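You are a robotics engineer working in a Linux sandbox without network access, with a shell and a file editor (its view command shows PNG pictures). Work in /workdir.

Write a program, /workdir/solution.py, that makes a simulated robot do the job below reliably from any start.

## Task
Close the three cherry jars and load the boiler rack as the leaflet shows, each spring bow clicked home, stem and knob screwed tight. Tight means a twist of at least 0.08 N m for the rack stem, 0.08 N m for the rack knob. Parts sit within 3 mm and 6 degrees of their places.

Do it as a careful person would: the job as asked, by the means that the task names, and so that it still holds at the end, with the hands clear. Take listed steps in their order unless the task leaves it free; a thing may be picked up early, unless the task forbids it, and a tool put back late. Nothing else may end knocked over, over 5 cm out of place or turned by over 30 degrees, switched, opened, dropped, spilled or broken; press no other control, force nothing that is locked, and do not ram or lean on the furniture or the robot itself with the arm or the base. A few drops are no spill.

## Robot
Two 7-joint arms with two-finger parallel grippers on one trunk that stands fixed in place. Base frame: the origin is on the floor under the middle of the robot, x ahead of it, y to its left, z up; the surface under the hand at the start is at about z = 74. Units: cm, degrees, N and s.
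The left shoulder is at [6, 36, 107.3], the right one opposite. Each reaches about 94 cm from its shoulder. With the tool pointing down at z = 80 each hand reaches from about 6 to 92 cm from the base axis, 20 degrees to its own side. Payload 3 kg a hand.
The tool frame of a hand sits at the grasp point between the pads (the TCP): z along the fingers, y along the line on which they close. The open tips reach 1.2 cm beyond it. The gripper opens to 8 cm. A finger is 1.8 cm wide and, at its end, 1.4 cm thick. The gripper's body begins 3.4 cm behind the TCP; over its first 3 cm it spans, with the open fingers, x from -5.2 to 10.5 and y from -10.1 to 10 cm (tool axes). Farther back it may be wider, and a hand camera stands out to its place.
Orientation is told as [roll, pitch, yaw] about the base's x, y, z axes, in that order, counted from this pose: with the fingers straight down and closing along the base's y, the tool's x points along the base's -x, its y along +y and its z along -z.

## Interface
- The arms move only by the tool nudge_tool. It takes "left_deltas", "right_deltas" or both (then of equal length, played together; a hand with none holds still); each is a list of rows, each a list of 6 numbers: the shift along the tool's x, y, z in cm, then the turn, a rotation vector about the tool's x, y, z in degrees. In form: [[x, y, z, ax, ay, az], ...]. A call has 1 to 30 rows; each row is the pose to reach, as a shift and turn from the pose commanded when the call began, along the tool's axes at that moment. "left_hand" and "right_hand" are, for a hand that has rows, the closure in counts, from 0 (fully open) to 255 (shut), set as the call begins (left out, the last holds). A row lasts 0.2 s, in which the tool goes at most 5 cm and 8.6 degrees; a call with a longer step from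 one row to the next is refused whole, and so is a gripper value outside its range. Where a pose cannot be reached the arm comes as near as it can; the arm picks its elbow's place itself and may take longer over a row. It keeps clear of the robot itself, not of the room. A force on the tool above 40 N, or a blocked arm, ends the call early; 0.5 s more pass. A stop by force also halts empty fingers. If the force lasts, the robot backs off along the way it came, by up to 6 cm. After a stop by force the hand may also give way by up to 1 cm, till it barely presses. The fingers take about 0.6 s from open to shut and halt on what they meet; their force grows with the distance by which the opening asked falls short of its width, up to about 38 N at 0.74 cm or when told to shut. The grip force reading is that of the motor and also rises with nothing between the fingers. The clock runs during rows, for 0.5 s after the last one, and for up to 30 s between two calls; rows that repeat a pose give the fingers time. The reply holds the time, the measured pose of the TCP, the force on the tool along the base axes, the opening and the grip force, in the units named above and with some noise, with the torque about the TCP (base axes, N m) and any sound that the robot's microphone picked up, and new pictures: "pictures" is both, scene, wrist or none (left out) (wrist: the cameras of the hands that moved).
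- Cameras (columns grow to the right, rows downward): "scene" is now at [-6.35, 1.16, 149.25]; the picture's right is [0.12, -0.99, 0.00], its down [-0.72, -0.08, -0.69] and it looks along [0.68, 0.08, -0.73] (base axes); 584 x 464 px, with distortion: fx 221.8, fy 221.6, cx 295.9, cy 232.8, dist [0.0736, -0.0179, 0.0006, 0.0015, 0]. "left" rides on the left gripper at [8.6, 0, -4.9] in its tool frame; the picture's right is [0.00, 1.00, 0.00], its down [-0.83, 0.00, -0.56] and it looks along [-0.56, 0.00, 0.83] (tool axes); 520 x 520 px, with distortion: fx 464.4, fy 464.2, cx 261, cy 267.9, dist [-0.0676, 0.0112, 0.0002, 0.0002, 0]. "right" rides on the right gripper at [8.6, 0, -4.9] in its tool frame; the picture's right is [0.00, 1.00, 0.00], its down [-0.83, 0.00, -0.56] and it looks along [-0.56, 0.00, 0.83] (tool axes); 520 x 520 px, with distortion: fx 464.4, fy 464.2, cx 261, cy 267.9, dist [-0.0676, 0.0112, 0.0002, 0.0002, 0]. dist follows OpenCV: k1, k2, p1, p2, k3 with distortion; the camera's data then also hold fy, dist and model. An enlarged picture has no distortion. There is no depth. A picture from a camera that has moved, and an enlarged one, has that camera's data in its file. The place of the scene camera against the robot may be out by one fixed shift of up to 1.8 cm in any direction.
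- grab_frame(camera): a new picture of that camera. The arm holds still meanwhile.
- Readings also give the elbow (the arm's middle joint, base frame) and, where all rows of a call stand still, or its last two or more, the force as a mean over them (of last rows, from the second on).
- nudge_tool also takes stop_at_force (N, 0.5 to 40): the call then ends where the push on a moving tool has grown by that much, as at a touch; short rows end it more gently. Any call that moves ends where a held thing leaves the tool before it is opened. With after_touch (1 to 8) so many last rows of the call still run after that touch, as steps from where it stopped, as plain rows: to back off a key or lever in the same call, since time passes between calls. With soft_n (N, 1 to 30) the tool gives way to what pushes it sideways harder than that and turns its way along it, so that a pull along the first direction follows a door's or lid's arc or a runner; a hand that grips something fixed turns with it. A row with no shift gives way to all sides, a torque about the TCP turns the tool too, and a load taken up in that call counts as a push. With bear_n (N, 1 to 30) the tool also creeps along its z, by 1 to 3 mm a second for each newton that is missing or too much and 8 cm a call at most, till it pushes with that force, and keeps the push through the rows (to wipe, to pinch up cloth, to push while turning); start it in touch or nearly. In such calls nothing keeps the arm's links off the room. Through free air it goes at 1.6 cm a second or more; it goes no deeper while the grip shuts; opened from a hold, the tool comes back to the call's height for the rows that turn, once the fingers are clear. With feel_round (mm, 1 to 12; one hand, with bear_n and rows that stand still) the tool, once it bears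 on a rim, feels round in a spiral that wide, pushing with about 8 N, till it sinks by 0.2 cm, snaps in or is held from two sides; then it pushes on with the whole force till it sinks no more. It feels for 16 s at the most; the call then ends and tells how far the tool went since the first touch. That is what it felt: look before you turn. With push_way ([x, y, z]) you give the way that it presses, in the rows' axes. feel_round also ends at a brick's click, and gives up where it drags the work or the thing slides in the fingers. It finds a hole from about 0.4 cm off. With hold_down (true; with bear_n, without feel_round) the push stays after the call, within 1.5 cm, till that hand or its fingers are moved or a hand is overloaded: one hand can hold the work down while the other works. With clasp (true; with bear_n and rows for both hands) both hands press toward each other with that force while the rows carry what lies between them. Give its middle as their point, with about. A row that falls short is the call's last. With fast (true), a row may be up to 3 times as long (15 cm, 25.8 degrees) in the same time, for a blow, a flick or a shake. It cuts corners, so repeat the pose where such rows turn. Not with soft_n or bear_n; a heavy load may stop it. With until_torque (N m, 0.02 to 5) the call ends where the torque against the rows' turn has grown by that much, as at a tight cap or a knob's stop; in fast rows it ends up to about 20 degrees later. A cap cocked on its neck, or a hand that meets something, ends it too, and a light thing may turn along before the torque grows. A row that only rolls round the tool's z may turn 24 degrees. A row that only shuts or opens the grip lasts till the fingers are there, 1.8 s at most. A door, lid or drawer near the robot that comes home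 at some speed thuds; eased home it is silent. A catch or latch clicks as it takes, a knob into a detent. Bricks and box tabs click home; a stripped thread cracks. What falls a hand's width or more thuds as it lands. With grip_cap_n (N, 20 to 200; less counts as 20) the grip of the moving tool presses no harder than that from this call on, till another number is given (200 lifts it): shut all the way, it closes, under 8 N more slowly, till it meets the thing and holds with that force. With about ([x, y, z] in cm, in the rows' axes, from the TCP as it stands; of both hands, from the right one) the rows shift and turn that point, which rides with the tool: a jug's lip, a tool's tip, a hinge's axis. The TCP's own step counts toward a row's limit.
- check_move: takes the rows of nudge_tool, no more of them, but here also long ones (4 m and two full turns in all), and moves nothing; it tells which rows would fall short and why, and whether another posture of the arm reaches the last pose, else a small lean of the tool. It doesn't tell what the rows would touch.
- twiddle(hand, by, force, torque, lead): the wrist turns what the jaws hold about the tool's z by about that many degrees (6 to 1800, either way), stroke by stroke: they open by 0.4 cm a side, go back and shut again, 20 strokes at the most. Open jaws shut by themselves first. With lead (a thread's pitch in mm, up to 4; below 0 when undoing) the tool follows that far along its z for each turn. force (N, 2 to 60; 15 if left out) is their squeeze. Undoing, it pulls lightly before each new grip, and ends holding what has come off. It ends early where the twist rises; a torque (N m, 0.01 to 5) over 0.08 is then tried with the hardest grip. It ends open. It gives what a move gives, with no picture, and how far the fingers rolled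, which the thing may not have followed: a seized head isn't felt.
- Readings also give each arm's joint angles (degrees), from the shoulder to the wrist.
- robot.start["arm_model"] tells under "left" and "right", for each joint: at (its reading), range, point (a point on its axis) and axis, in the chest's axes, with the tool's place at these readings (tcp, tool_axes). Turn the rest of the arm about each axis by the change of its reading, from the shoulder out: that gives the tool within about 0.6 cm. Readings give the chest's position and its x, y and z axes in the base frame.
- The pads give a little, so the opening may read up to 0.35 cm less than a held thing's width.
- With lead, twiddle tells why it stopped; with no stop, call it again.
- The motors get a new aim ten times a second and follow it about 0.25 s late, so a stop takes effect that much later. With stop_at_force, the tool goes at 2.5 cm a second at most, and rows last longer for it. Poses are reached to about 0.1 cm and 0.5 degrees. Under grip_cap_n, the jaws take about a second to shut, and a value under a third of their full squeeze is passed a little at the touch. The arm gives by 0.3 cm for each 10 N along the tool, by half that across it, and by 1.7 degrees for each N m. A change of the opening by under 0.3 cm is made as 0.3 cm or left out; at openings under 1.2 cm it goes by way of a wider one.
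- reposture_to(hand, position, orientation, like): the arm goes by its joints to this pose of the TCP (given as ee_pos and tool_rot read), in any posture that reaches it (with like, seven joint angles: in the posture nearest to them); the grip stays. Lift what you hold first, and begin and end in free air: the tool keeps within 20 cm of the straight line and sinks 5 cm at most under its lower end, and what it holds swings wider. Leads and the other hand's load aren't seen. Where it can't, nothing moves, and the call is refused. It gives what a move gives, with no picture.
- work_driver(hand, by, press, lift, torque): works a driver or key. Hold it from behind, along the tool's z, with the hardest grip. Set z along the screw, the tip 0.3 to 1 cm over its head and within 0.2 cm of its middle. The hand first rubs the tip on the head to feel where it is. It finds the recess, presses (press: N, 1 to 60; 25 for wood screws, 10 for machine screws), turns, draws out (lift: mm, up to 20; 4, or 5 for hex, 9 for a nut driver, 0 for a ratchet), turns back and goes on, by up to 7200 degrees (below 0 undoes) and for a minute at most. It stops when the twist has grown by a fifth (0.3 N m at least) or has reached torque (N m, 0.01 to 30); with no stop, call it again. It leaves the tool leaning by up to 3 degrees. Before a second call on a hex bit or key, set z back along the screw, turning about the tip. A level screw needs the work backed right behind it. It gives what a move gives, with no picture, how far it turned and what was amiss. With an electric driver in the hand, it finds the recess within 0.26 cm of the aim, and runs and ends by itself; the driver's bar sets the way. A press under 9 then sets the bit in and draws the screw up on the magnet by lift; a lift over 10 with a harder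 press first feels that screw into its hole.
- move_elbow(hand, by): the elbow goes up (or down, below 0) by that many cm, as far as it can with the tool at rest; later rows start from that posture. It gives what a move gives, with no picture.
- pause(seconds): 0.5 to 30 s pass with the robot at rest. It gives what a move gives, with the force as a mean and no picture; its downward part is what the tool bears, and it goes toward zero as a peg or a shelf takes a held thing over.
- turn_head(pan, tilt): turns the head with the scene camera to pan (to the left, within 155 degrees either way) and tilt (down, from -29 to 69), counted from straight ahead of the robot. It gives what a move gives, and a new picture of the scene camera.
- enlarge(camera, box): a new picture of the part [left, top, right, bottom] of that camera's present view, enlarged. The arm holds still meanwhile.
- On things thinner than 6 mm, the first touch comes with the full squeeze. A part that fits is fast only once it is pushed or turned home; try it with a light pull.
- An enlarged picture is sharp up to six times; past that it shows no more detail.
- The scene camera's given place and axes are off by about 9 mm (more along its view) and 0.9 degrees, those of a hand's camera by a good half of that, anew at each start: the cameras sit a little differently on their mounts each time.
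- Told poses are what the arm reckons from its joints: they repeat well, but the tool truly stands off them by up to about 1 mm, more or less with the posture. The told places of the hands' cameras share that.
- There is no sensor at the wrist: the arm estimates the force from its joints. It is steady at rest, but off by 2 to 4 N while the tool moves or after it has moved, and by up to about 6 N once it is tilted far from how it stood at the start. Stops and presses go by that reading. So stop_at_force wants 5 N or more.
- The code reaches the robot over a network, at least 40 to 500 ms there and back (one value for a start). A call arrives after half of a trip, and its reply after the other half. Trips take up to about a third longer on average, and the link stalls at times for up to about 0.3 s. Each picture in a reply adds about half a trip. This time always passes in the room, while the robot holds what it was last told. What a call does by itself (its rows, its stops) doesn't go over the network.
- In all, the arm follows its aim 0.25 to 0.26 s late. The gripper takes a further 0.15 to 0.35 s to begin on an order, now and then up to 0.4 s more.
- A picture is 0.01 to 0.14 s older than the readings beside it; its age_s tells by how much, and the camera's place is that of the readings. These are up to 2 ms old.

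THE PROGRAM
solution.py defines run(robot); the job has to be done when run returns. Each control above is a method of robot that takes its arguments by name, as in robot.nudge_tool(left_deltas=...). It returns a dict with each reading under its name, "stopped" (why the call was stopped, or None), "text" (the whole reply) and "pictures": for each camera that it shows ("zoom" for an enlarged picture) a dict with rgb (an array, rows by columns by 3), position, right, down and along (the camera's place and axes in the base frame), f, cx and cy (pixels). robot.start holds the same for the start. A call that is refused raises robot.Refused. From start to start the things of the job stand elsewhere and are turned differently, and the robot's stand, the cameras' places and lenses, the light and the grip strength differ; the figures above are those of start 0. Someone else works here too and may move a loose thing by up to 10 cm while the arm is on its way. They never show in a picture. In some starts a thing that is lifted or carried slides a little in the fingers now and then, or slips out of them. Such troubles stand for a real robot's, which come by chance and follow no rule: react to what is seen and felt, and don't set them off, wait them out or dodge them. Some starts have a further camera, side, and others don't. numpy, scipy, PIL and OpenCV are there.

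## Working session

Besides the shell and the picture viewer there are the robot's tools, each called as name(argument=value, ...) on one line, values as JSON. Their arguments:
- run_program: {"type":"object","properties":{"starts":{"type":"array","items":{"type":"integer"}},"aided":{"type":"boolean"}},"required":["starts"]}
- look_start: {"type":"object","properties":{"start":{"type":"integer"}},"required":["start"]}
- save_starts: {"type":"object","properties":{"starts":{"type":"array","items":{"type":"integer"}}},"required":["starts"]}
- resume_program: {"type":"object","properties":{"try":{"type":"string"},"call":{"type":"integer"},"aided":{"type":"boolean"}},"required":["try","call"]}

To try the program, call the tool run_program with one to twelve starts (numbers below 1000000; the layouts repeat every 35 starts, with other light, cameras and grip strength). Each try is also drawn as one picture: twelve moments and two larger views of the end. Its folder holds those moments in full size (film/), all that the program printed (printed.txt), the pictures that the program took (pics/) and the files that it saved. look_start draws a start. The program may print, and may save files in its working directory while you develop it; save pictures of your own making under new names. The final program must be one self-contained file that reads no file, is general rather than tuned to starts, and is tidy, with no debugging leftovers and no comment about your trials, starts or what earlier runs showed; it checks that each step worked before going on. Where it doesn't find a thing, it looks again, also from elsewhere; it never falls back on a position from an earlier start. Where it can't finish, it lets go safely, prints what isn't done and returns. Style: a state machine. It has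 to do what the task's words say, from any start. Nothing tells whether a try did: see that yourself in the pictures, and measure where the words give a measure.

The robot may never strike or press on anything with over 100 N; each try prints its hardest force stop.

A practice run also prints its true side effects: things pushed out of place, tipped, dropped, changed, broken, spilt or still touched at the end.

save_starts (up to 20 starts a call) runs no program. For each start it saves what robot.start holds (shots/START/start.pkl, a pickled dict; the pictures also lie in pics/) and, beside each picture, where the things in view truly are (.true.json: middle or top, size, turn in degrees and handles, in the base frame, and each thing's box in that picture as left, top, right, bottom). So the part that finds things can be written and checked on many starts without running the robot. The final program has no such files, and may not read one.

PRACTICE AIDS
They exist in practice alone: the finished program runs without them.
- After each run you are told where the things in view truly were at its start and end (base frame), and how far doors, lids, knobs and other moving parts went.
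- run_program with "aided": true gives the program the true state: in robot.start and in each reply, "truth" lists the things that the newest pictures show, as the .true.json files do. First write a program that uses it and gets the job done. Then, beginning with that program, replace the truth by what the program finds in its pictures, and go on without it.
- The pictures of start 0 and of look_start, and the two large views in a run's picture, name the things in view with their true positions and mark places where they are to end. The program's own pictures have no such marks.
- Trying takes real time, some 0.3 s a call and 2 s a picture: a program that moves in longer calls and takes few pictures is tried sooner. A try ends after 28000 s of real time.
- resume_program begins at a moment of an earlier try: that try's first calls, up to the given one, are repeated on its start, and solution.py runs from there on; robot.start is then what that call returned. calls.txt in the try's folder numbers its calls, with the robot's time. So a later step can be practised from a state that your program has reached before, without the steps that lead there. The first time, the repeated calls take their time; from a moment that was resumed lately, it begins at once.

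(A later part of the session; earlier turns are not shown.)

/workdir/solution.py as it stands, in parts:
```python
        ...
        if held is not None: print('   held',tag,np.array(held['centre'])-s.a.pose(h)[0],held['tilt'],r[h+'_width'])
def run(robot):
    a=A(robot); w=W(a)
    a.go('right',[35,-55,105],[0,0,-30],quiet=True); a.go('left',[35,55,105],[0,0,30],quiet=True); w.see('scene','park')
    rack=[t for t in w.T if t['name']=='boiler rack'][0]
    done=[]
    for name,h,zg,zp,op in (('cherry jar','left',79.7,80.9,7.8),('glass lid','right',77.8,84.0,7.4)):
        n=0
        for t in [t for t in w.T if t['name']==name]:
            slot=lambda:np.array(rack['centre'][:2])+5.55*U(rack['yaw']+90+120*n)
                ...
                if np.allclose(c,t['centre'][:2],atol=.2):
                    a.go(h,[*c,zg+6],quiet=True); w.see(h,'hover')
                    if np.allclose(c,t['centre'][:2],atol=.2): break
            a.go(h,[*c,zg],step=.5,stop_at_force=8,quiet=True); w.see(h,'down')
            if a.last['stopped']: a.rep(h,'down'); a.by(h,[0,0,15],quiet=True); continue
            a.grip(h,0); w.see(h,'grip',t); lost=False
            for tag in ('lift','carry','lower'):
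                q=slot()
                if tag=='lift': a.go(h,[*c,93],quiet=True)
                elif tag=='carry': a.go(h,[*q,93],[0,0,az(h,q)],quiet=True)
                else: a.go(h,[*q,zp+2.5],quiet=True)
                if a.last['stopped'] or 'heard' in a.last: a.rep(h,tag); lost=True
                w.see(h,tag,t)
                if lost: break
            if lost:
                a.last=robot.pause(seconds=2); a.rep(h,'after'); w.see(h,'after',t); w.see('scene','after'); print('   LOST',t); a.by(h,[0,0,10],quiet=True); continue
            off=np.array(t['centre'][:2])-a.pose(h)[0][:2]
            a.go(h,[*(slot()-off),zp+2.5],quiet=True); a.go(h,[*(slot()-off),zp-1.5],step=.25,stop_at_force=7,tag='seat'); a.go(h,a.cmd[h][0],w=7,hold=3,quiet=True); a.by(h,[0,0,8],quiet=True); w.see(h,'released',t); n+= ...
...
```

run_program(starts=[1,2,3,4,5,6,7,8,9,10,11,12], aided=true)

```text
start 1: the program crashed; ended at 20 s after 12 calls; force stops 0; side effects: jar glass is still touched; picture: runs/018_start1/film.png
truly, at the start (base frame, cm): boiler rack middle [61.4, 6.9, 76.3], turned 97.0 degrees; cherry jar middle [55.4, 39.1, 78.1], turned 10.0 degrees; rubber ring middle [50.2, -10.2, 76.5], turned 158.0 degrees; glass lid middle [58.5, -13.6, 77.0], turned -112.0 degrees; cherry jar middle [63.3, 27.9, 78.1], turned -168.0 degrees; rubber ring middle [47.0, -18.0, 76.5], turned 158.0 degrees; glass lid middle [55.2, -21.4, 77.0], turned -112.0 degrees; cherry jar middle [81.9, 28.8, 78.1], turned -8.0 degrees; rubber ring middle [43.8, -25.9, 76.5], turned 158.0 degrees; glass lid middle [52.0, -29.3, 77.0], turned -112.0 degrees; boiler thermometer middle [74.0, 37.0, 84.2], turned -90.0 degrees; spring bow middle [81.9, -2.0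, 74.6], turned 121.0 degrees; spring bow middle [53.3, -39.9, 74.6], turned 33.0 degrees; spring bow middle [86.4, -19.5, 74.6], turned -137.0 degrees; rack stem middle [74.0, 23.0, 83.1], turned -90.0 degrees; rack knob middle [74.0, 30.0, 78.1], turned -90.0 degrees
truly, at the end (base frame, cm): boiler rack middle [61.4, 6.9, 76.3], turned 97.0 degrees; cherry jar middle [55.4, 39.1, 78.1], turned 11.0 degrees; rubber ring middle [50.2, -10.2, 76.5], turned 158.0 degrees; cherry jar middle [63.3, 27.9, 78.1], turned -168.0 degrees; rubber ring middle [47.0, -18.0, 76.5], turned 158.0 degrees; glass lid middle [55.2, -21.4, 77.0], turned -112.0 degrees; cherry jar middle [81.9, 28.8, 78.1], turned -8.0 degrees; rubber ring middle [43.8, -25.9, 76.5], turned 158.0 degrees; glass lid middle [52.0, -29.3, 77.0], turned -112.0 degrees; boiler thermometer middle [74.0, 37.0, 84.2], turned -90.0 degrees; spring bow middle [81.9, -2.0, 74.6], turned 121.0 degrees; spring bow middle [53.3, -39.9, 74.6], turned 33.0 degrees; spring bow middle [86.4, -19.5, 74.6], turned -137.0 degrees; rack stem middle [74.0, 23.0, 83.1], turned -90.0 degrees; rack knob middle [74.0, 30.0, 78.1], turned -90.0 degrees; stem holder middle [74.0, 30.0, 76.2], turned -90.0 degrees
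Traceback (most recent call last):
  File "solution.py", line 104, in run
    a.grip(h,0); w.see(h,'grip',t); lost=False
                 ~~~~~^^^^^^^^^^^^
  File "solution.py", line 86, in see
    if held is not None: print('   held',tag,np.array(held['centre'])-s.a.pose(h)[0],held['tilt'],r[h+'_width'])
                                                                                                  ~^^^^^^^^^^^^
KeyError: 'left_width'

start 2: the program crashed; ended at 17 s after 12 calls; force stops 0; side effects: jar glass is still touched; picture: runs/018_start2/film.png
truly, at the start (base frame, cm): boiler rack middle [55.5, 5.4, 76.3], turned 171.0 degrees; cherry jar middle [59.7, 30.5, 78.1], turned 168.0 degrees; rubber ring middle [48.1, -16.6, 76.5], turned -152.0 degrees; cherry jar middle [67.6, 24.4, 78.1], turned 91.0 degrees; rubber ring middle [52.1, -24.0, 76.5], turned -152.0 degrees; glass lid middle [59.9, -19.8, 77.0], turned -62.0 degrees; cherry jar middle [38.7, 19.6, 78.1], turned 110.0 degrees; rubber ring middle [56.1, -31.5, 76.5], turned -152.0 degrees; glass lid middle [64.0, -27.3, 77.0], turned -62.0 degrees; boiler thermometer middle [76.4, 25.2, 84.2], turned -92.0 degrees; spring bow middle [78.5, -1.8, 74.6], turned -144.0 degrees; spring bow middle [92.9, -32.9, 74.6], turned 8.0 degrees; spring bow middle [69.9, -43.0, 74.6], turned -141.0 degrees; rack stem middle [76.0, 11.2, 83.1], turned -92.0 degrees; rack knob middle [76.2, 18.2, 78.1], turned -92.0 degrees; lid holder middle [56.2, -21.8, 75.4], turned -62.0 degrees
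truly, at the end (base frame, cm): boiler rack middle [55.5, 5.4, 76.3], turned 171.0 degrees; cherry jar middle [59.7, 30.5, 78.1], turned 168.0 degrees; rubber ring middle [48.1, -16.6, 76.5], turned -152.0 degrees; cherry jar middle [67.6, 24.4, 78.1], turned 91.0 degrees; rubber ring middle [52.1, -24.0, 76.5], turned -152.0 degrees; cherry jar middle [38.7, 19.6, 78.1], turned 110.0 degrees; rubber ring middle [56.1, -31.5, 76.5], turned -152.0 degrees; boiler thermometer middle [76.4, 25.2, 84.2], turned -92.0 degrees; spring bow middle [78.5, -1.8, 74.6], turned -144.0 degrees; spring bow middle [92.9, -32.9, 74.6], turned 8.0 degrees; spring bow middle [69.9, -43.0, 74.6], turned -141.0 degrees; rack stem middle [76.0, 11.2, 83.1], turned -92.0 degrees; rack knob middle [76.2, 18.2, 78.1], turned -92.0 degrees; stem holder middle [76.2, 18.2, 76.2], turned -92.0 degrees
Traceback (most recent call last):
  File "solution.py", line 104, in run
    a.grip(h,0); w.see(h,'grip',t); lost=False
                 ~~~~~^^^^^^^^^^^^
  File "solution.py", line 86, in see
    if held is not None: print('   held',tag,np.array(held['centre'])-s.a.pose(h)[0],held['tilt'],r[h+'_width'])
                                                                                                  ~^^^^^^^^^^^^
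KeyError: 'left_width'

start 3: the program crashed; ended at 17 s after 12 calls; force stops 0; side effects: jar glass is still touched; picture: runs/018_start3/film.png
truly, at the start (base frame, cm): boiler rack middle [56.4, 13.5, 76.3], turned -99.0 degrees; cherry jar middle [31.4, 19.0, 78.1], turned -170.0 degrees; rubber ring middle [45.3, -2.9, 76.5], turned 178.0 degrees; glass lid middle [54.2, -3.1, 77.0], turned -92.0 degrees; cherry jar middle [46.0, 37.2, 78.1], turned -82.0 degrees; rubber ring middle [45.1, -11.4, 76.5], turned 178.0 degrees; glass lid middle [54.0, -11.6, 77.0], turned -92.0 degrees; cherry jar middle [45.1, 52.5, 78.1], turned -90.0 degrees; rubber ring middle [44.8, -19.9, 76.5], turned 178.0 degrees; glass lid middle [53.7, -20.1, 77.0], turned -92.0 degrees; boiler thermometer middle [54.8, 43.4, 84.2], turned -77.0 degrees; spring bow middle [72.0, 16.6, 74.6], turned 115.0 degrees; spring bow middle [65.2, -26.0, 74.6], turned 59.0 degrees; spring bow middle [77.7, -13.0, 74.6], turned 141.0 degrees; rack stem middle [58.0, 29.8, 83.1], turned -77.0 degrees; rack knob middle [56.4, 36.6, 78.1], turned -77.0 degrees
truly, at the end (base frame, cm): boiler rack middle [56.4, 13.5, 76.3], turned -99.0 degrees; cherry jar middle [31.4, 19.0, 78.1], turned -170.0 degrees; rubber ring middle [45.3, -2.9, 76.5], turned 178.0 degrees; glass lid middle [54.2, -3.1, 77.0], turned -92.0 degrees; cherry jar middle [46.0, 37.3, 78.1], turned -82.0 degrees; rubber ring middle [45.1, -11.4, 76.5], turned 178.0 degrees; glass lid middle [54.0, -11.6, 77.0], turned -92.0 degrees; cherry jar middle [45.1, 52.5, 78.1], turned -90.0 degrees; rubber ring middle [44.8, -19.9, 76.5], turned 178.0 degrees; glass lid middle [53.7, -20.1, 77.0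], turned -92.0 degrees; spring bow middle [72.0, 16.6, 74.6], turned 115.0 degrees; spring bow middle [65.2, -26.0, 74.6], turned 59.0 degrees; spring bow middle [77.7, -13.0, 74.6], turned 141.0 degrees; rack stem middle [58.0, 29.8, 83.1], turned -77.0 degrees; stem holder middle [56.4, 36.6, 76.2], turned -77.0 degrees
Traceback (most recent call last):
  File "solution.py", line 104, in run
    a.grip(h,0); w.see(h,'grip',t); lost=False
                 ~~~~~^^^^^^^^^^^^
  File "solution.py", line 86, in see
    if held is not None: print('   held',tag,np.array(held['centre'])-s.a.pose(h)[0],held['tilt'],r[h+'_width'])
                                                                                                  ~^^^^^^^^^^^^
KeyError: 'left_width'

start 4: the program crashed; ended at 21 s after 12 calls; force stops 0; side effects: jar glass is still touched; picture: runs/018_start4/film.png
truly, at the start (base frame, cm): boiler rack middle [64.5, -3.9, 76.3], turned -18.0 degrees; cherry jar middle [41.0, 16.9, 78.1], turned 133.0 degrees; rubber ring middle [45.3, -26.5, 76.5], turned 172.0 degrees; glass lid middle [54.1, -27.8, 77.0], turned -98.0 degrees; cherry jar middle [77.1, 32.0, 78.1], turned -29.0 degrees; rubber ring middle [44.1, -34.9, 76.5], turned 172.0 degrees; glass lid middle [52.9, -36.2, 77.0], turned -98.0 degrees; cherry jar middle [76.9, 16.3, 78.1], turned 51.0 degrees; rubber ring middle [42.9, -43.4, 76.5], turned 172.0 degrees; glass lid middle [51.7, -44.6, 77.0], turned -98.0 degrees; boiler thermometer middle [60.6, 29.9, 84.2], turned -106.0 degrees; spring bow middle [75.5, -26.5, 74.6], turned 103.0 degrees; spring bow middle [66.9, -43.4, 74.6], turned -158.0 degrees; spring bow middle [68.8, -18.6, 74.6], turned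 178.0 degrees; rack stem middle [56.6, 16.4, 83.1], turned -106.0 degrees; rack knob middle [58.6, 23.1, 78.1], turned -106.0 degrees
truly, at the end (base frame, cm): boiler rack middle [64.5, -3.9, 76.3], turned -18.0 degrees; cherry jar middle [41.0, 16.9, 78.1], turned 133.0 degrees; rubber ring middle [45.3, -26.5, 76.5], turned 172.0 degrees; glass lid middle [54.1, -27.8, 77.0], turned -98.0 degrees; cherry jar middle [77.1, 32.0, 78.1], turned -29.0 degrees; rubber ring middle [44.1, -34.9, 76.5], turned 172.0 degrees; glass lid middle [52.9, -36.2, 77.0], turned -98.0 degrees; cherry jar middle [76.9, 16.3, 78.1], turned 51.0 degrees; rubber ring middle [42.9, -43.4, 76.5], turned 172.0 degrees; glass lid middle [51.7, -44.6, 77.0], turned -98.0 degrees; boiler thermometer middle [60.6, 29.9, 84.2], turned -106.0 degrees; spring bow middle [75.5, -26.5, 74.6], turned 103.0 degrees; spring bow middle [66.9, -43.4, 74.6], turned -158.0 degrees; spring bow middle [68.8, -18.6, 74.6], turned 178.0 degrees; rack stem middle [56.6, 16.4, 83.1], turned -106.0 degrees; rack knob middle [58.6, 23.1, 78.1], turned -106.0 degrees
Traceback (most recent call last):
  File "solution.py", line 104, in run
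    a.grip(h,0); w.see(h,'grip',t); lost=False
                 ~~~~~^^^^^^^^^^^^
  File "solution.py", line 86, in see
    if held is not None: print('   held',tag,np.array(held['centre'])-s.a.pose(h)[0],held['tilt'],r[h+'_width'])
                                                                                                  ~^^^^^^^^^^^^
KeyError: 'left_width'

start 5: the program crashed; ended at 18 s after 12 calls; force stops 0; side effects: jar glass is still touched; picture: runs/018_start5/film.png
truly, at the start (base frame, cm): boiler rack middle [64.9, 14.2, 76.3], turned -164.0 degrees; cherry jar middle [80.7, 48.6, 78.1], turned 94.0 degrees; rubber ring middle [50.2, -8.4, 76.5], turned -171.0 degrees; glass lid middle [59.0, -7.1, 77.0], turned -81.0 degrees; cherry jar middle [53.1, 40.9, 78.1], turned 176.0 degrees; rubber ring middle [51.5, -16.8, 76.5], turned -171.0 degrees; glass lid middle [60.3, -15.5, 77.0], turned -81.0 degrees; cherry jar middle [45.9, 13.6, 78.1], turned -156.0 degrees; rubber ring middle [52.8, -25.2, 76.5], turned -171.0 degrees; glass lid middle [61.6, -23.9, 77.0], turned -81.0 degrees; boiler thermometer middle [66.9, 50.0, 84.2], turned -78.0 degrees; spring bow middle [80.7, -3.2, 74.6], turned -97.0 degrees; spring bow middle [78.8, -21.1, 74.6], turned 10.0 degrees; spring bow middle [86.7, -12.9, 74.6], turned 24.0 degrees; rack stem middle [69.8, 36.3, 83.1], turned -78.0 degrees; rack knob middle [68.3, 43.2, 78.1], turned -78.0 degrees
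truly, at the end (base frame, cm): boiler rack middle [64.9, 14.2, 76.3], turned -164.0 degrees; cherry jar middle [80.7, 48.6, 78.1], turned 94.0 degrees; rubber ring middle [50.2, -8.4, 76.5], turned -171.0 degrees; glass lid middle [59.0, -7.1, 77.0], turned -81.0 degrees; cherry jar middle [53.1, 40.9, 78.1], turned 176.0 degrees; rubber ring middle [51.5, -16.8, 76.5], turned -171.0 degrees; glass lid middle [60.3, -15.5, 77.0], turned -81.0 degrees; cherry jar middle [45.9, 13.6, 78.1], turned -156.0 degrees; rubber ring middle [52.8, -25.2, 76.5], turned -171.0 degrees; glass lid middle [61.6, -23.9, 77.0], turned -81.0 degrees; boiler thermometer middle [66.9, 50.0, 84.2], turned -78.0 degrees; spring bow middle [80.7, -3.2, 74.6], turned -97.0 degrees; spring bow middle [78.8, -21.1, 74.6], turned 10.0 degrees; spring bow middle [86.7, -12.9, 74.6], turned 24.0 degrees; rack stem middle [69.8, 36.3, 83.1], turned -78.0 degrees; rack knob middle [68.3, 43.2, 78.1], turned -78.0 degrees
Traceback (most recent call last):
  File "solution.py", line 104, in run
    a.grip(h,0); w.see(h,'grip',t); lost=False
                 ~~~~~^^^^^^^^^^^^
  File "solution.py", line 86, in see
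    if held is not None: print('   held',tag,np.array(held['centre'])-s.a.pose(h)[0],held['tilt'],r[h+'_width'])
                                                                                                  ~^^^^^^^^^^^^
KeyError: 'left_width'

start 6: the program crashed; ended at 20 s after 12 calls; force stops 0; side effects: jar glass is still touched; picture: runs/018_start6/film.png
truly, at the start (base frame, cm): boiler rack middle [53.3, 22.2, 76.3], turned -62.0 degrees; cherry jar middle [74.5, 8.4, 78.1], turned -170.0 degrees; rubber ring middle [58.8, -3.5, 76.5], turned 180.0 degrees; glass lid middle [67.7, -3.5, 77.0], turned -90.0 degrees; cherry jar middle [63.3, 43.3, 78.1], turned -137.0 degrees; rubber ring middle [58.8, -12.0, 76.5], turned 180.0 degrees; glass lid middle [67.7, -12.0, 77.0], turned -90.0 degrees; cherry jar middle [73.7, 18.6, 78.1], turned 108.0 degrees; rubber ring middle [58.8, -20.5, 76.5], turned 180.0 degrees; glass lid middle [67.7, -20.5, 77.0], turned -90.0 degrees; boiler thermometer middle [76.5, 50.0, 84.2], turned -91.0 degrees; spring bow middle [81.7, -22.0, 74.6], turned 119.0 degrees; spring bow middle [50.1, 2.4, 74.6], turned 74.0 degrees; spring bow middle [65.8, -28.5, 74.6], turned -147.0 degrees; rack stem middle [76.3, 36.0, 83.1], turned -91.0 degrees; rack knob middle [76.4, 43.0, 78.1], turned -91.0 degrees
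truly, at the end (base frame, cm): boiler rack middle [53.3, 22.2, 76.3], turned -62.0 degrees; cherry jar middle [74.5, 8.4, 78.1], turned -170.0 degrees; rubber ring middle [58.8, -3.5, 76.5], turned 180.0 degrees; glass lid middle [67.7, -3.5, 77.0], turned -90.0 degrees; cherry jar middle [63.3, 43.3, 78.1], turned -137.0 degrees; rubber ring middle [58.8, -12.0, 76.5], turned 180.0 degrees; glass lid middle [67.7, -12.0, 77.0], turned -90.0 degrees; cherry jar middle [73.7, 18.6, 78.1], turned 108.0 degrees; rubber ring middle [58.8, -20.5, 76.5], turned 180.0 degrees; glass lid middle [67.7, -20.5, 77.0], turned -90.0 degrees; spring bow middle [81.7, -22.0, 74.6], turned 119.0 degrees; spring bow middle [50.1, 2.4, 74.6], turned 74.0 degrees; spring bow middle [65.8, -28.5, 74.6], turned -147.0 degrees; bow holder middle [78.5, -7.0, 75.8], turned -90.0 degrees; lid holder middle [63.5, -12.0, 75.4], turned -90.0 degrees; leaflet middle [99.3, 17.6, 87.3], turned -104.0 degrees
Traceback (most recent call last):
  File "solution.py", line 104, in run
    a.grip(h,0); w.see(h,'grip',t); lost=False
                 ~~~~~^^^^^^^^^^^^
  File "solution.py", line 86, in see
    if held is not None: print('   held',tag,np.array(held['centre'])-s.a.pose(h)[0],held['tilt'],r[h+'_width'])
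                                                                                                  ~^^^^^^^^^^^^
KeyError: 'left_width'

start 7: the program crashed; ended at 16 s after 12 calls; force stops 0; side effects: jar glass is still touched; picture: runs/018_start7/film.png
truly, at the start (base frame, cm): boiler rack middle [55.9, 10.7, 76.3], turned -153.0 degrees; cherry jar middle [51.0, 32.2, 78.1], turned 132.0 degrees; rubber ring middle [64.3, -11.5, 76.5], turned -175.0 degrees; glass lid middle [73.2, -10.8, 77.0], turned -85.0 degrees; cherry jar middle [76.1, 9.3, 78.1], turned -16.0 degrees; rubber ring middle [65.0, -20.0, 76.5], turned -175.0 degrees; glass lid middle [73.9, -19.2, 77.0], turned -85.0 degrees; cherry jar middle [85.8, 34.6, 78.1], turned 40.0 degrees; rubber ring middle [65.7, -28.4, 76.5], turned -175.0 degrees; glass lid middle [74.6, -27.7, 77.0], turned -85.0 degrees; boiler thermometer middle [73.1, 39.2, 84.2], turned -84.0 degrees; spring bow middle [90.8, -24.8, 74.6], turned 39.0 degrees; spring bow middle [52.7, -12.9, 74.6], turned -84.0 degrees; spring bow middle [82.7, -0.8, 74.6], turned -33.0 degrees; rack stem middle [74.6, 25.3, 83.1], turned -84.0 degrees; rack knob middle [73.9, 32.3, 78.1], turned -84.0 degrees
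truly, at the end (base frame, cm): boiler rack middle [55.9, 10.7, 76.3], turned -153.0 degrees; cherry jar middle [51.0, 32.2, 78.1], turned 132.0 degrees; rubber ring middle [64.3, -11.5, 76.5], turned -175.0 degrees; glass lid middle [73.2, -10.8, 77.0], turned -85.0 degrees; cherry jar middle [76.1, 9.3, 78.1], turned -16.0 degrees; rubber ring middle [65.0, -20.0, 76.5], turned -175.0 degrees; glass lid middle [73.9, -19.2, 77.0], turned -85.0 degrees; cherry jar middle [85.8, 34.6, 78.1], turned 40.0 degrees; rubber ring middle [65.7, -28.4, 76.5], turned -175.0 degrees; glass lid middle [74.6, -27.7, 77.0], turned -85.0 degrees; boiler thermometer middle [73.1, 39.2, 84.2], turned -84.0 degrees; spring bow middle [90.8, -24.8, 74.6], turned 39.0 degrees; spring bow middle [52.7, -12.9, 74.6], turned -84.0 degrees; spring bow middle [82.7, -0.8, 74.6], turned -33.0 degrees; rack stem middle [74.6, 25.3, 83.1], turned -84.0 degrees; rack knob middle [73.9, 32.3, 78.1], turned -84.0 degrees
Traceback (most recent call last):
  File "solution.py", line 104, in run
    a.grip(h,0); w.see(h,'grip',t); lost=False
                 ~~~~~^^^^^^^^^^^^
  File "solution.py", line 86, in see
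    if held is not None: print('   held',tag,np.array(held['centre'])-s.a.pose(h)[0],held['tilt'],r[h+'_width'])
                                                                                                  ~^^^^^^^^^^^^
KeyError: 'left_width'

start 8: the program crashed; ended at 17 s after 12 calls; force stops 0; side effects: jar glass is still touched; picture: runs/018_start8/film.png
truly, at the start (base frame, cm): boiler rack middle [54.8, 2.7, 76.3], turned -39.0 degrees; cherry jar middle [48.7, 25.8, 78.1], turned 56.0 degrees; rubber ring middle [49.0, -20.2, 76.5], turned -168.0 degrees; glass lid middle [57.7, -18.4, 77.0], turned -78.0 degrees; cherry jar middle [65.1, 20.6, 78.1], turned -6.0 degrees; rubber ring middle [50.8, -28.6, 76.5], turned -168.0 degrees; glass lid middle [59.5, -26.7, 77.0], turned -78.0 degrees; cherry jar middle [64.1, 34.7, 78.1], turned -30.0 degrees; rubber ring middle [52.6, -36.9, 76.5], turned -168.0 degrees; glass lid middle [61.3, -35.0, 77.0], turned -78.0 degrees; boiler thermometer middle [82.3, 35.1, 84.2], turned -111.0 degrees; spring bow middle [72.1, -25.2, 74.6], turned 96.0 degrees; spring bow middle [73.0, -40.7, 74.6], turned 44.0 degrees; spring bow middle [86.3, -29.5, 74.6], turned 80.0 degrees; rack stem middle [77.1, 22.0, 83.1], turned -111.0 degrees; rack knob middle [79.7, 28.5, 78.1], turned -111.0 degrees
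truly, at the end (base frame, cm): boiler rack middle [54.8, 2.7, 76.3], turned -39.0 degrees; cherry jar middle [48.6, 25.8, 78.1], turned 56.0 degrees; rubber ring middle [49.0, -20.2, 76.5], turned -168.0 degrees; glass lid middle [57.7, -18.4, 77.0], turned -78.0 degrees; cherry jar middle [65.1, 20.6, 78.1], turned -6.0 degrees; rubber ring middle [50.8, -28.6, 76.5], turned -168.0 degrees; glass lid middle [59.5, -26.7, 77.0], turned -78.0 degrees; cherry jar middle [64.1, 34.7, 78.1], turned -30.0 degrees; rubber ring middle [52.6, -36.9, 76.5], turned -168.0 degrees; glass lid middle [61.3, -35.0, 77.0], turned -78.0 degrees; boiler thermometer middle [82.3, 35.1, 84.2], turned -111.0 degrees; spring bow middle [72.1, -25.2, 74.6], turned 96.0 degrees; spring bow middle [73.0, -40.7, 74.6], turned 44.0 degrees; spring bow middle [86.3, -29.5, 74.6], turned 80.0 degrees; rack stem middle [77.1, 22.0, 83.1], turned -111.0 degrees; rack knob middle [79.7, 28.5, 78.1], turned -111.0 degrees
Traceback (most recent call last):
  File "solution.py", line 104, in run
    a.grip(h,0); w.see(h,'grip',t); lost=False
                 ~~~~~^^^^^^^^^^^^
  File "solution.py", line 86, in see
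    if held is not None: print('   held',tag,np.array(held['centre'])-s.a.pose(h)[0],held['tilt'],r[h+'_width'])
                                                                                                  ~^^^^^^^^^^^^
KeyError: 'left_width'

start 9: the program crashed; ended at 19 s after 12 calls; force stops 0; side effects: jar glass is still touched; picture: runs/018_start9/film.png
truly, at the start (base frame, cm): boiler rack middle [60.7, 6.4, 76.3], turned 78.0 degrees; cherry jar middle [57.8, 25.1, 78.1], turned 174.0 degrees; rubber ring middle [64.2, -14.1, 76.5], turned -176.0 degrees; glass lid middle [73.1, -13.5, 77.0], turned -86.0 degrees; cherry jar middle [53.3, 35.5, 78.1], turned -120.0 degrees; rubber ring middle [64.8, -22.6, 76.5], turned -176.0 degrees; glass lid middle [73.7, -21.9, 77.0], turned -86.0 degrees; cherry jar middle [68.8, 37.7, 78.1], turned -131.0 degrees; rubber ring middle [65.4, -31.1, 76.5], turned -176.0 degrees; glass lid middle [74.3, -30.4, 77.0], turned -86.0 degrees; boiler thermometer middle [87.9, 35.5, 84.2], turned -108.0 degrees; spring bow middle [54.0, -16.7, 74.6], turned 86.0 degrees; spring bow middle [79.2, -3.1, 74.6], turned -168.0 degrees; spring bow middle [78.6, 10.1, 74.6], turned 57.0 degrees; rack stem middle [83.5, 22.2, 83.1], turned -108.0 degrees; rack knob middle [85.7, 28.9, 78.1], turned -108.0 degrees
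truly, at the end (base frame, cm): boiler rack middle [60.7, 6.4, 76.3], turned 78.0 degrees; cherry jar middle [57.8, 25.1, 78.1], turned 174.0 degrees; rubber ring middle [64.2, -14.1, 76.5], turned -176.0 degrees; cherry jar middle [53.3, 35.5, 78.1], turned -120.0 degrees; rubber ring middle [64.8, -22.6, 76.5], turned -176.0 degrees; rubber ring middle [65.4, -31.1, 76.5], turned -176.0 degrees; spring bow middle [54.0, -16.7, 74.6], turned 86.0 degrees; spring bow middle [79.2, -3.1, 74.6], turned -168.0 degrees; spring bow middle [78.6, 10.1, 74.6], turned 57.0 degrees; rack stem middle [83.5, 22.2, 83.1], turned -108.0 degrees; rack knob middle [85.7, 28.9, 78.1], turned -108.0 degrees; stem holder middle [85.7, 28.9, 76.2], turned -108.0 degrees
Traceback (most recent call last):
  File "solution.py", line 104, in run
    a.grip(h,0); w.see(h,'grip',t); lost=False
                 ~~~~~^^^^^^^^^^^^
  File "solution.py", line 86, in see
    if held is not None: print('   held',tag,np.array(held['centre'])-s.a.pose(h)[0],held['tilt'],r[h+'_width'])
                                                                                                  ~^^^^^^^^^^^^
KeyError: 'left_width'

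start 10: the program crashed; ended at 18 s after 12 calls; force stops 0; side effects: jar glass is still touched; picture: runs/018_start10/film.png
truly, at the start (base frame, cm): boiler rack middle [59.0, 13.1, 76.3], turned -98.0 degrees; cherry jar middle [44.3, 34.4, 78.1], turned 134.0 degrees; rubber ring middle [51.0, -7.4, 76.5], turned 164.0 degrees; glass lid middle [59.5, -9.8, 77.0], turned -106.0 degrees; cherry jar middle [33.3, 41.9, 78.1], turned 109.0 degrees; rubber ring middle [48.6, -15.5, 76.5], turned 164.0 degrees; glass lid middle [57.2, -18.0, 77.0], turned -106.0 degrees; cherry jar middle [39.1, 51.4, 78.1], turned 106.0 degrees; rubber ring middle [46.3, -23.7, 76.5], turned 164.0 degrees; glass lid middle [54.8, -26.2, 77.0], turned -106.0 degrees; boiler thermometer middle [68.6, 42.8, 84.2], turned -110.0 degrees; spring bow middle [78.9, -18.6, 74.6], turned 2.0 degrees; spring bow middle [88.4, -6.3, 74.6], turned 128.0 degrees; spring bow middle [70.2, -23.1, 74.6], turned 99.0 degrees; rack stem middle [63.9, 29.7, 83.1], turned -110.0 degrees; rack knob middle [66.2, 36.3, 78.1], turned -110.0 degrees
truly, at the end (base frame, cm): boiler rack middle [59.0, 13.1, 76.3], turned -98.0 degrees; cherry jar middle [44.3, 34.4, 78.1], turned 134.0 degrees; rubber ring middle [51.0, -7.4, 76.5], turned 164.0 degrees; glass lid middle [59.5, -9.8, 77.0], turned -106.0 degrees; cherry jar middle [33.3, 41.9, 78.1], turned 109.0 degrees; rubber ring middle [48.6, -15.5, 76.5], turned 164.0 degrees; glass lid middle [57.2, -18.0, 77.0], turned -106.0 degrees; cherry jar middle [39.1, 51.4, 78.1], turned 106.0 degrees; rubber ring middle [46.3, -23.7, 76.5], turned 164.0 degrees; glass lid middle [54.8, -26.2, 77.0], turned -106.0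 degrees; boiler thermometer middle [68.6, 42.8, 84.2], turned -110.0 degrees; spring bow middle [78.9, -18.6, 74.6], turned 2.0 degrees; spring bow middle [88.4, -6.3, 74.6], turned 128.0 degrees; spring bow middle [70.2, -23.1, 74.6], turned 99.0 degrees; rack stem middle [63.9, 29.7, 83.1], turned -110.0 degrees; rack knob middle [66.2, 36.3, 78.1], turned -110.0 degrees
Traceback (most recent call last):
  File "solution.py", line 104, in run
    a.grip(h,0); w.see(h,'grip',t); lost=False
                 ~~~~~^^^^^^^^^^^^
  File "solution.py", line 86, in see
    if held is not None: print('   held',tag,np.array(held['centre'])-s.a.pose(h)[0],held['tilt'],r[h+'_width'])
                                                                                                  ~^^^^^^^^^^^^
KeyError: 'left_width'

start 11: the program crashed; ended at 18 s after 12 calls; force stops 0; side effects: jar glass is still touched; picture: runs/018_start11/film.png
truly, at the start (base frame, cm): boiler rack middle [71.3, -3.0, 76.3], turned -4.0 degrees; cherry jar middle [54.2, 39.1, 78.1], turned 82.0 degrees; rubber ring middle [60.1, -22.7, 76.5], turned -177.0 degrees; glass lid middle [69.0, -22.1, 77.0], turned -87.0 degrees; cherry jar middle [56.1, 11.6, 78.1], turned -104.0 degrees; rubber ring middle [60.6, -31.2, 76.5], turned -177.0 degrees; glass lid middle [69.5, -30.6, 77.0], turned -87.0 degrees; cherry jar middle [78.6, 40.6, 78.1], turned -42.0 degrees; rubber ring middle [61.1, -39.7, 76.5], turned -177.0 degrees; glass lid middle [70.0, -39.1, 77.0], turned -87.0 degrees; boiler thermometer middle [73.7, 26.4, 84.2], turned -104.0 degrees; spring bow middle [86.2, -33.5, 74.6], turned 44.0 degrees; spring bow middle [49.4, -5.9, 74.6], turned 94.0 degrees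; spring bow middle [40.4, -9.0, 74.6], turned -160.0 degrees; rack stem middle [70.2, 12.8, 83.1], turned -104.0 degrees; rack knob middle [72.0, 19.6, 78.1], turned -104.0 degrees
truly, at the end (base frame, cm): boiler rack middle [71.3, -3.0, 76.3], turned -4.0 degrees; cherry jar middle [54.2, 39.1, 78.1], turned 82.0 degrees; rubber ring middle [60.1, -22.7, 76.5], turned -177.0 degrees; cherry jar middle [56.1, 11.6, 78.1], turned -104.0 degrees; rubber ring middle [60.6, -31.2, 76.5], turned -177.0 degrees; cherry jar middle [78.6, 40.6, 78.1], turned -42.0 degrees; rubber ring middle [61.1, -39.7, 76.5], turned -177.0 degrees; boiler thermometer middle [73.7, 26.4, 84.2], turned -104.0 degrees; spring bow middle [86.2, -33.5, 74.6], turned 44.0 degrees; spring bow middle [49.4, -5.9, 74.6], turned 94.0 degrees; spring bow middle [40.4, -9.0, 74.6], turned -160.0 degrees; rack stem middle [70.2, 12.8, 83.1], turned -104.0 degrees; rack knob middle [72.0, 19.6, 78.1], turned -104.0 degrees; stem holder middle [72.0, 19.6, 76.2], turned -104.0 degrees
Traceback (most recent call last):
  File "solution.py", line 104, in run
    a.grip(h,0); w.see(h,'grip',t); lost=False
                 ~~~~~^^^^^^^^^^^^
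  File "solution.py", line 86, in see
    if held is not None: print('   held',tag,np.array(held['centre'])-s.a.pose(h)[0],held['tilt'],r[h+'_width'])
                                                                                                  ~^^^^^^^^^^^^
KeyError: 'left_width'

start 12: the program crashed; ended at 17 s after 12 calls; force stops 0; side effects: jar glass is still touched; picture: runs/018_start12/film.png
truly, at the start (base frame, cm): boiler rack middle [69.6, 0.0, 76.3], turned 1.0 degrees; cherry jar middle [46.0, 7.6, 78.1], turned 128.0 degrees; rubber ring middle [59.4, -22.3, 76.5], turned 180.0 degrees; glass lid middle [68.3, -22.3, 77.0], turned -90.0 degrees; cherry jar middle [82.4, 24.4, 78.1], turned 1.0 degrees; rubber ring middle [59.3, -30.8, 76.5], turned 180.0 degrees; glass lid middle [68.2, -30.8, 77.0], turned -90.0 degrees; cherry jar middle [57.0, 22.5, 78.1], turned -18.0 degrees; rubber ring middle [59.3, -39.3, 76.5], turned 180.0 degrees; glass lid middle [68.2, -39.3, 77.0], turned -90.0 degrees; boiler thermometer middle [71.0, 35.6, 84.2], turned -83.0 degrees; spring bow middle [78.2, -14.8, 76.7], turned -6.0 degrees; spring bow middle [36.7, -24.0, 74.6], turned -114.0 degrees; spring bow middle [88.3, -18.5, 74.6], turned 98.0 degrees; rack stem middle [72.8, 21.7, 83.1], turned -83.0 degrees; rack knob middle [71.9, 28.7, 78.1], turned -83.0 degrees
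truly, at the end (base frame, cm): boiler rack middle [69.6, 0.0, 76.3], turned 1.0 degrees; cherry jar middle [46.0, 7.6, 78.1], turned 128.0 degrees; rubber ring middle [59.4, -22.3, 76.5], turned 180.0 degrees; cherry jar middle [82.4, 24.4, 78.1], turned 1.0 degrees; rubber ring middle [59.3, -30.8, 76.5], turned 180.0 degrees; glass lid middle [68.2, -30.8, 77.0], turned -90.0 degrees; rubber ring middle [59.3, -39.3, 76.5], turned 180.0 degrees; spring bow middle [78.2, -14.8, 76.7], turned -6.0 degrees; spring bow middle [36.7, -24.0, 74.6], turned -114.0 degrees; spring bow middle [88.3, -18.5, 74.6], turned 98.0 degrees; rack stem middle [72.8, 21.7, 83.1], turned -83.0 degrees; bow holder middle [77.7, -19.7, 75.8], turned -96.0 degrees; lid holder middle [64.0, -30.8, 75.4], turned -90.0 degrees
Traceback (most recent call last):
  File "solution.py", line 104, in run
    a.grip(h,0); w.see(h,'grip',t); lost=False
                 ~~~~~^^^^^^^^^^^^
  File "solution.py", line 86, in see
    if held is not None: print('   held',tag,np.array(held['centre'])-s.a.pose(h)[0],held['tilt'],r[h+'_width'])
                                                                                                  ~^^^^^^^^^^^^
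KeyError: 'left_width'
```

```bash
cd /workdir
sed -i "s/r\[h+'_width'\])/s.a.last[h+'_width'])/; s/^def run(robot):/def run(robot):\n    import traceback\n    try: run1(robot)\n    except Exception: print(traceback.format_exc())\ndef run1(robot):/" solution.py
```

```text
(no output)
```

run_program(starts=[1], aided=true)

```text
start 1: the program ran to its end; ended at 199 s after 127 calls; force stops 0; side effects: none; picture: runs/019_start1/film.png
truly, at the start (base frame, cm): boiler rack middle [61.4, 6.9, 76.3], turned 97.0 degrees; cherry jar middle [55.4, 39.1, 78.1], turned 10.0 degrees; rubber ring middle [50.2, -10.2, 76.5], turned 158.0 degrees; glass lid middle [58.5, -13.6, 77.0], turned -112.0 degrees; cherry jar middle [63.3, 27.9, 78.1], turned -168.0 degrees; rubber ring middle [47.0, -18.0, 76.5], turned 158.0 degrees; glass lid middle [55.2, -21.4, 77.0], turned -112.0 degrees; cherry jar middle [81.9, 28.8, 78.1], turned -8.0 degrees; rubber ring middle [43.8, -25.9, 76.5], turned 158.0 degrees; glass lid middle [52.0, -29.3, 77.0], turned -112.0 degrees; boiler thermometer middle [74.0, 37.0, 84.2], turned -90.0 degrees; spring bow middle [81.9, -2.0, 74.6], turned 121.0 degrees; spring bow middle [53.3, -39.9, 74.6], turned 33.0 degrees; spring bow middle [86.4, -19.5, 74.6], turned -137.0 degrees; rack stem middle [74.0, 23.0, 83.1], turned -90.0 degrees; rack knob middle [74.0, 30.0, 78.1], turned -90.0 degrees
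truly, at the end (base frame, cm): boiler rack middle [61.4, 6.9, 76.3], turned 97.0 degrees; cherry jar middle [55.7, 6.3, 79.3], turned -24.0 degrees; rubber ring middle [50.2, -10.2, 76.5], turned 158.0 degrees; glass lid middle [55.7, 6.3, 83.4], turned -95.0 degrees; cherry jar middle [64.7, 2.5, 79.3], turned 170.0 degrees; rubber ring middle [47.0, -18.0, 76.5], turned 158.0 degrees; cherry jar middle [63.6, 12.0, 79.3], turned -25.0 degrees; rubber ring middle [43.8, -25.9, 76.5], turned 158.0 degrees; glass lid middle [63.6, 12.0, 83.4], turned -81.0 degrees; boiler thermometer middle [73.4, 37.0, 84.2], turned -89.0 degrees; spring bow middle [81.9, -2.0, 74.6], turned 121.0 degrees; spring bow middle [53.3, -39.9, 74.6], turned 33.0 degrees; spring bow middle [86.4, -19.5, 74.6], turned -137.0 degrees; rack stem middle [75.5, 23.0, 83.1], turned -90.0 degrees; rack knob middle [74.0, 30.0, 78.1], turned -90.0 degrees
```

```bash
cd /workdir; cut -c1-200 runs/019_start1/log.txt
```

```text
[12] grip 0 left t=19.2 p=[55.43, 39.1, 79.72] r=[0.3, 0.0, 3.6] F=[0.0, 0.3, 1.3] T=[-0.09, 0.07, 0.02] w=5.3 g=34.8 stop= 
   held grip [-0.03  0.   -1.62] 0 5.3
   held lift [-0.07 -0.05 -1.6 ] 0 5.3
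   held carry [-0.1  -0.02 -1.58] 1 5.3
   held lower [ 0.03 -0.02 -1.57] 1 5.3
[21] seat left t=32.1 p=[55.93, 6.24, 80.94] r=[0.0, 0.1, -30.8] F=[-0.6, -1.1, -2.7] T=[0.15, -0.05, 0.03] w=5.3 g=34.7 stop=stopped in row 13 (left hand): the force on the tool changed by as much as
   held released [-0.01 -0.08 -9.58] 0 7.01
[32] grip 0 left t=49.4 p=[63.24, 27.9, 79.69] r=[-0.1, -0.2, -8.1] F=[2.5, 0.7, 1.4] T=[-0.08, 0.25, -0.03] w=5.35 g=34.9 stop= 
   held grip [ 0.06  0.   -1.59] 0 5.35
   held lift [ 0.01  0.03 -1.56] 0 5.35
   held carry [-0.03  0.01 -1.54] 1 5.35
   held lower [-0.03  0.   -1.61] 0 5.35
[41] seat left t=62.2 p=[64.73, 2.52, 80.88] r=[0.0, -0.2, -29.8] F=[2.3, -0.4, -0.1] T=[-0.06, 0.22, 0.1] w=5.35 g=34.7 stop=stopped in row 12 (left hand): the force on the tool changed by as much as
   held released [ 0.05  0.03 -9.58] 0 7.06
[52] grip 0 left t=79.7 p=[81.86, 28.77, 79.71] r=[-0.2, -0.1, -5.4] F=[0.6, 0.5, 2.1] T=[-0.03, 0.09, 0.05] w=5.35 g=35.1 stop= 
   held grip [ 0.04  0.03 -1.61] 0 5.35
   held lift [ 0.02  0.07 -1.62] 0 5.35
  MOVED carry boiler thermometer [74.0, 37.0, 84.2] -90.0 -> [73.4, 37.0, 84.2] -89.0 5
  MOVED carry rack stem [74.0, 23.0, 83.1] -90.0 -> [75.5, 23.0, 83.1] -90.0 13
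   held carry [ 0.05  0.07 -1.66] 0 5.35
   held lower [ 0.03  0.05 -1.62] 0 5.35
[61] seat left t=92.4 p=[63.58, 11.86, 80.96] r=[0.2, 0.0, -22.5] F=[1.2, -1.0, -2.1] T=[0.15, 0.1, -0.01] w=5.35 g=35.1 stop=stopped in row 13 (left hand): the force on the tool changed by as much as
   held released [ 0.08  0.   -9.67] 0 7.06
[74] grip 0 right t=115.7 p=[58.2, -13.6, 77.57] r=[-0.2, 0.1, 23.1] F=[0.6, 0.1, 0.2] T=[0.11, 0.01, -0.02] w=5.65 g=35.0 stop= 
   held grip [ 0.3   0.   -0.57] 0 5.65
   held lift [ 0.21  0.11 -0.54] 0 5.65
   held carry [ 0.13  0.1  -0.53] 0 5.64
   held lower [ 0.17  0.13 -0.62] 0 5.64
[83] seat right t=128.1 p=[55.46, 6.15, 83.92] r=[-0.1, 0.0, 40.3] F=[1.1, -1.2, 1.7] T=[0.18, 0.0, 0.15] w=5.64 g=34.7 stop=stopped in row 12 (right hand): the force on the tool changed by as much as
   held released [ 0.28  0.15 -8.51] 0 7.04
[94] grip 0 right t=145.1 p=[55.17, -21.45, 77.79] r=[0.1, 0.3, 16.8] F=[0.2, -0.4, 1.1] T=[0.17, -0.11, -0.01] w=5.66 g=34.6 stop= 
   held grip [ 0.03  0.05 -0.79] 0 5.66
   held lift [ 0.08  0.02 -0.86] 0 5.66
   held carry [-0.04  0.03 -0.72] 0 5.66
   held lower [ 0.01  0.07 -0.8 ] 0 5.66
[103] seat right t=157.8 p=[64.74, 2.44, 84.16] r=[-0.2, 0.2, 33.4] F=[-1.2, -0.7, 1.2] T=[0.16, -0.21, -0.06] w=5.66 g=34.7 stop=stopped in row 12 (right hand): the force on the tool changed by as mu
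   held released [-0.04  0.16 -8.78] 0 6.96
[114] grip 0 right t=175.3 p=[51.84, -29.3, 77.72] r=[0.3, 0.3, 8.2] F=[0.3, -1.3, 0.8] T=[0.27, -0.05, -0.06] w=5.7 g=34.8 stop= 
   held grip [ 0.16  0.   -0.72] 0 5.7
   held lift [ 0.1   0.05 -0.68] 0 5.7
   held carry [ 0.07  0.15 -0.68] 0 5.7
   held lower [ 0.06  0.17 -0.72] 0 5.7
[123] seat right t=188.6 p=[63.52, 11.86, 84.05] r=[0.3, 0.0, 39.9] F=[0.7, -1.0, 0.3] T=[0.16, 0.03, -0.04] w=5.7 g=34.5 stop=stopped in row 13 (right hand): the force on the tool changed by as much 
   held released [ 0.14  0.2  -8.68] 0 7.0
```

```bash
cd /workdir
sed -i "s/a.go(h,\[\*c,93\],quiet=True)/a.go(h,[*c,99.5 if h=='left' else 89],quiet=True)/; s/a.go(h,\[\*q,93\],/a.go(h,[*q,99.5 if h=='left' else 89],/" solution.py
```

```text
(no output)
```

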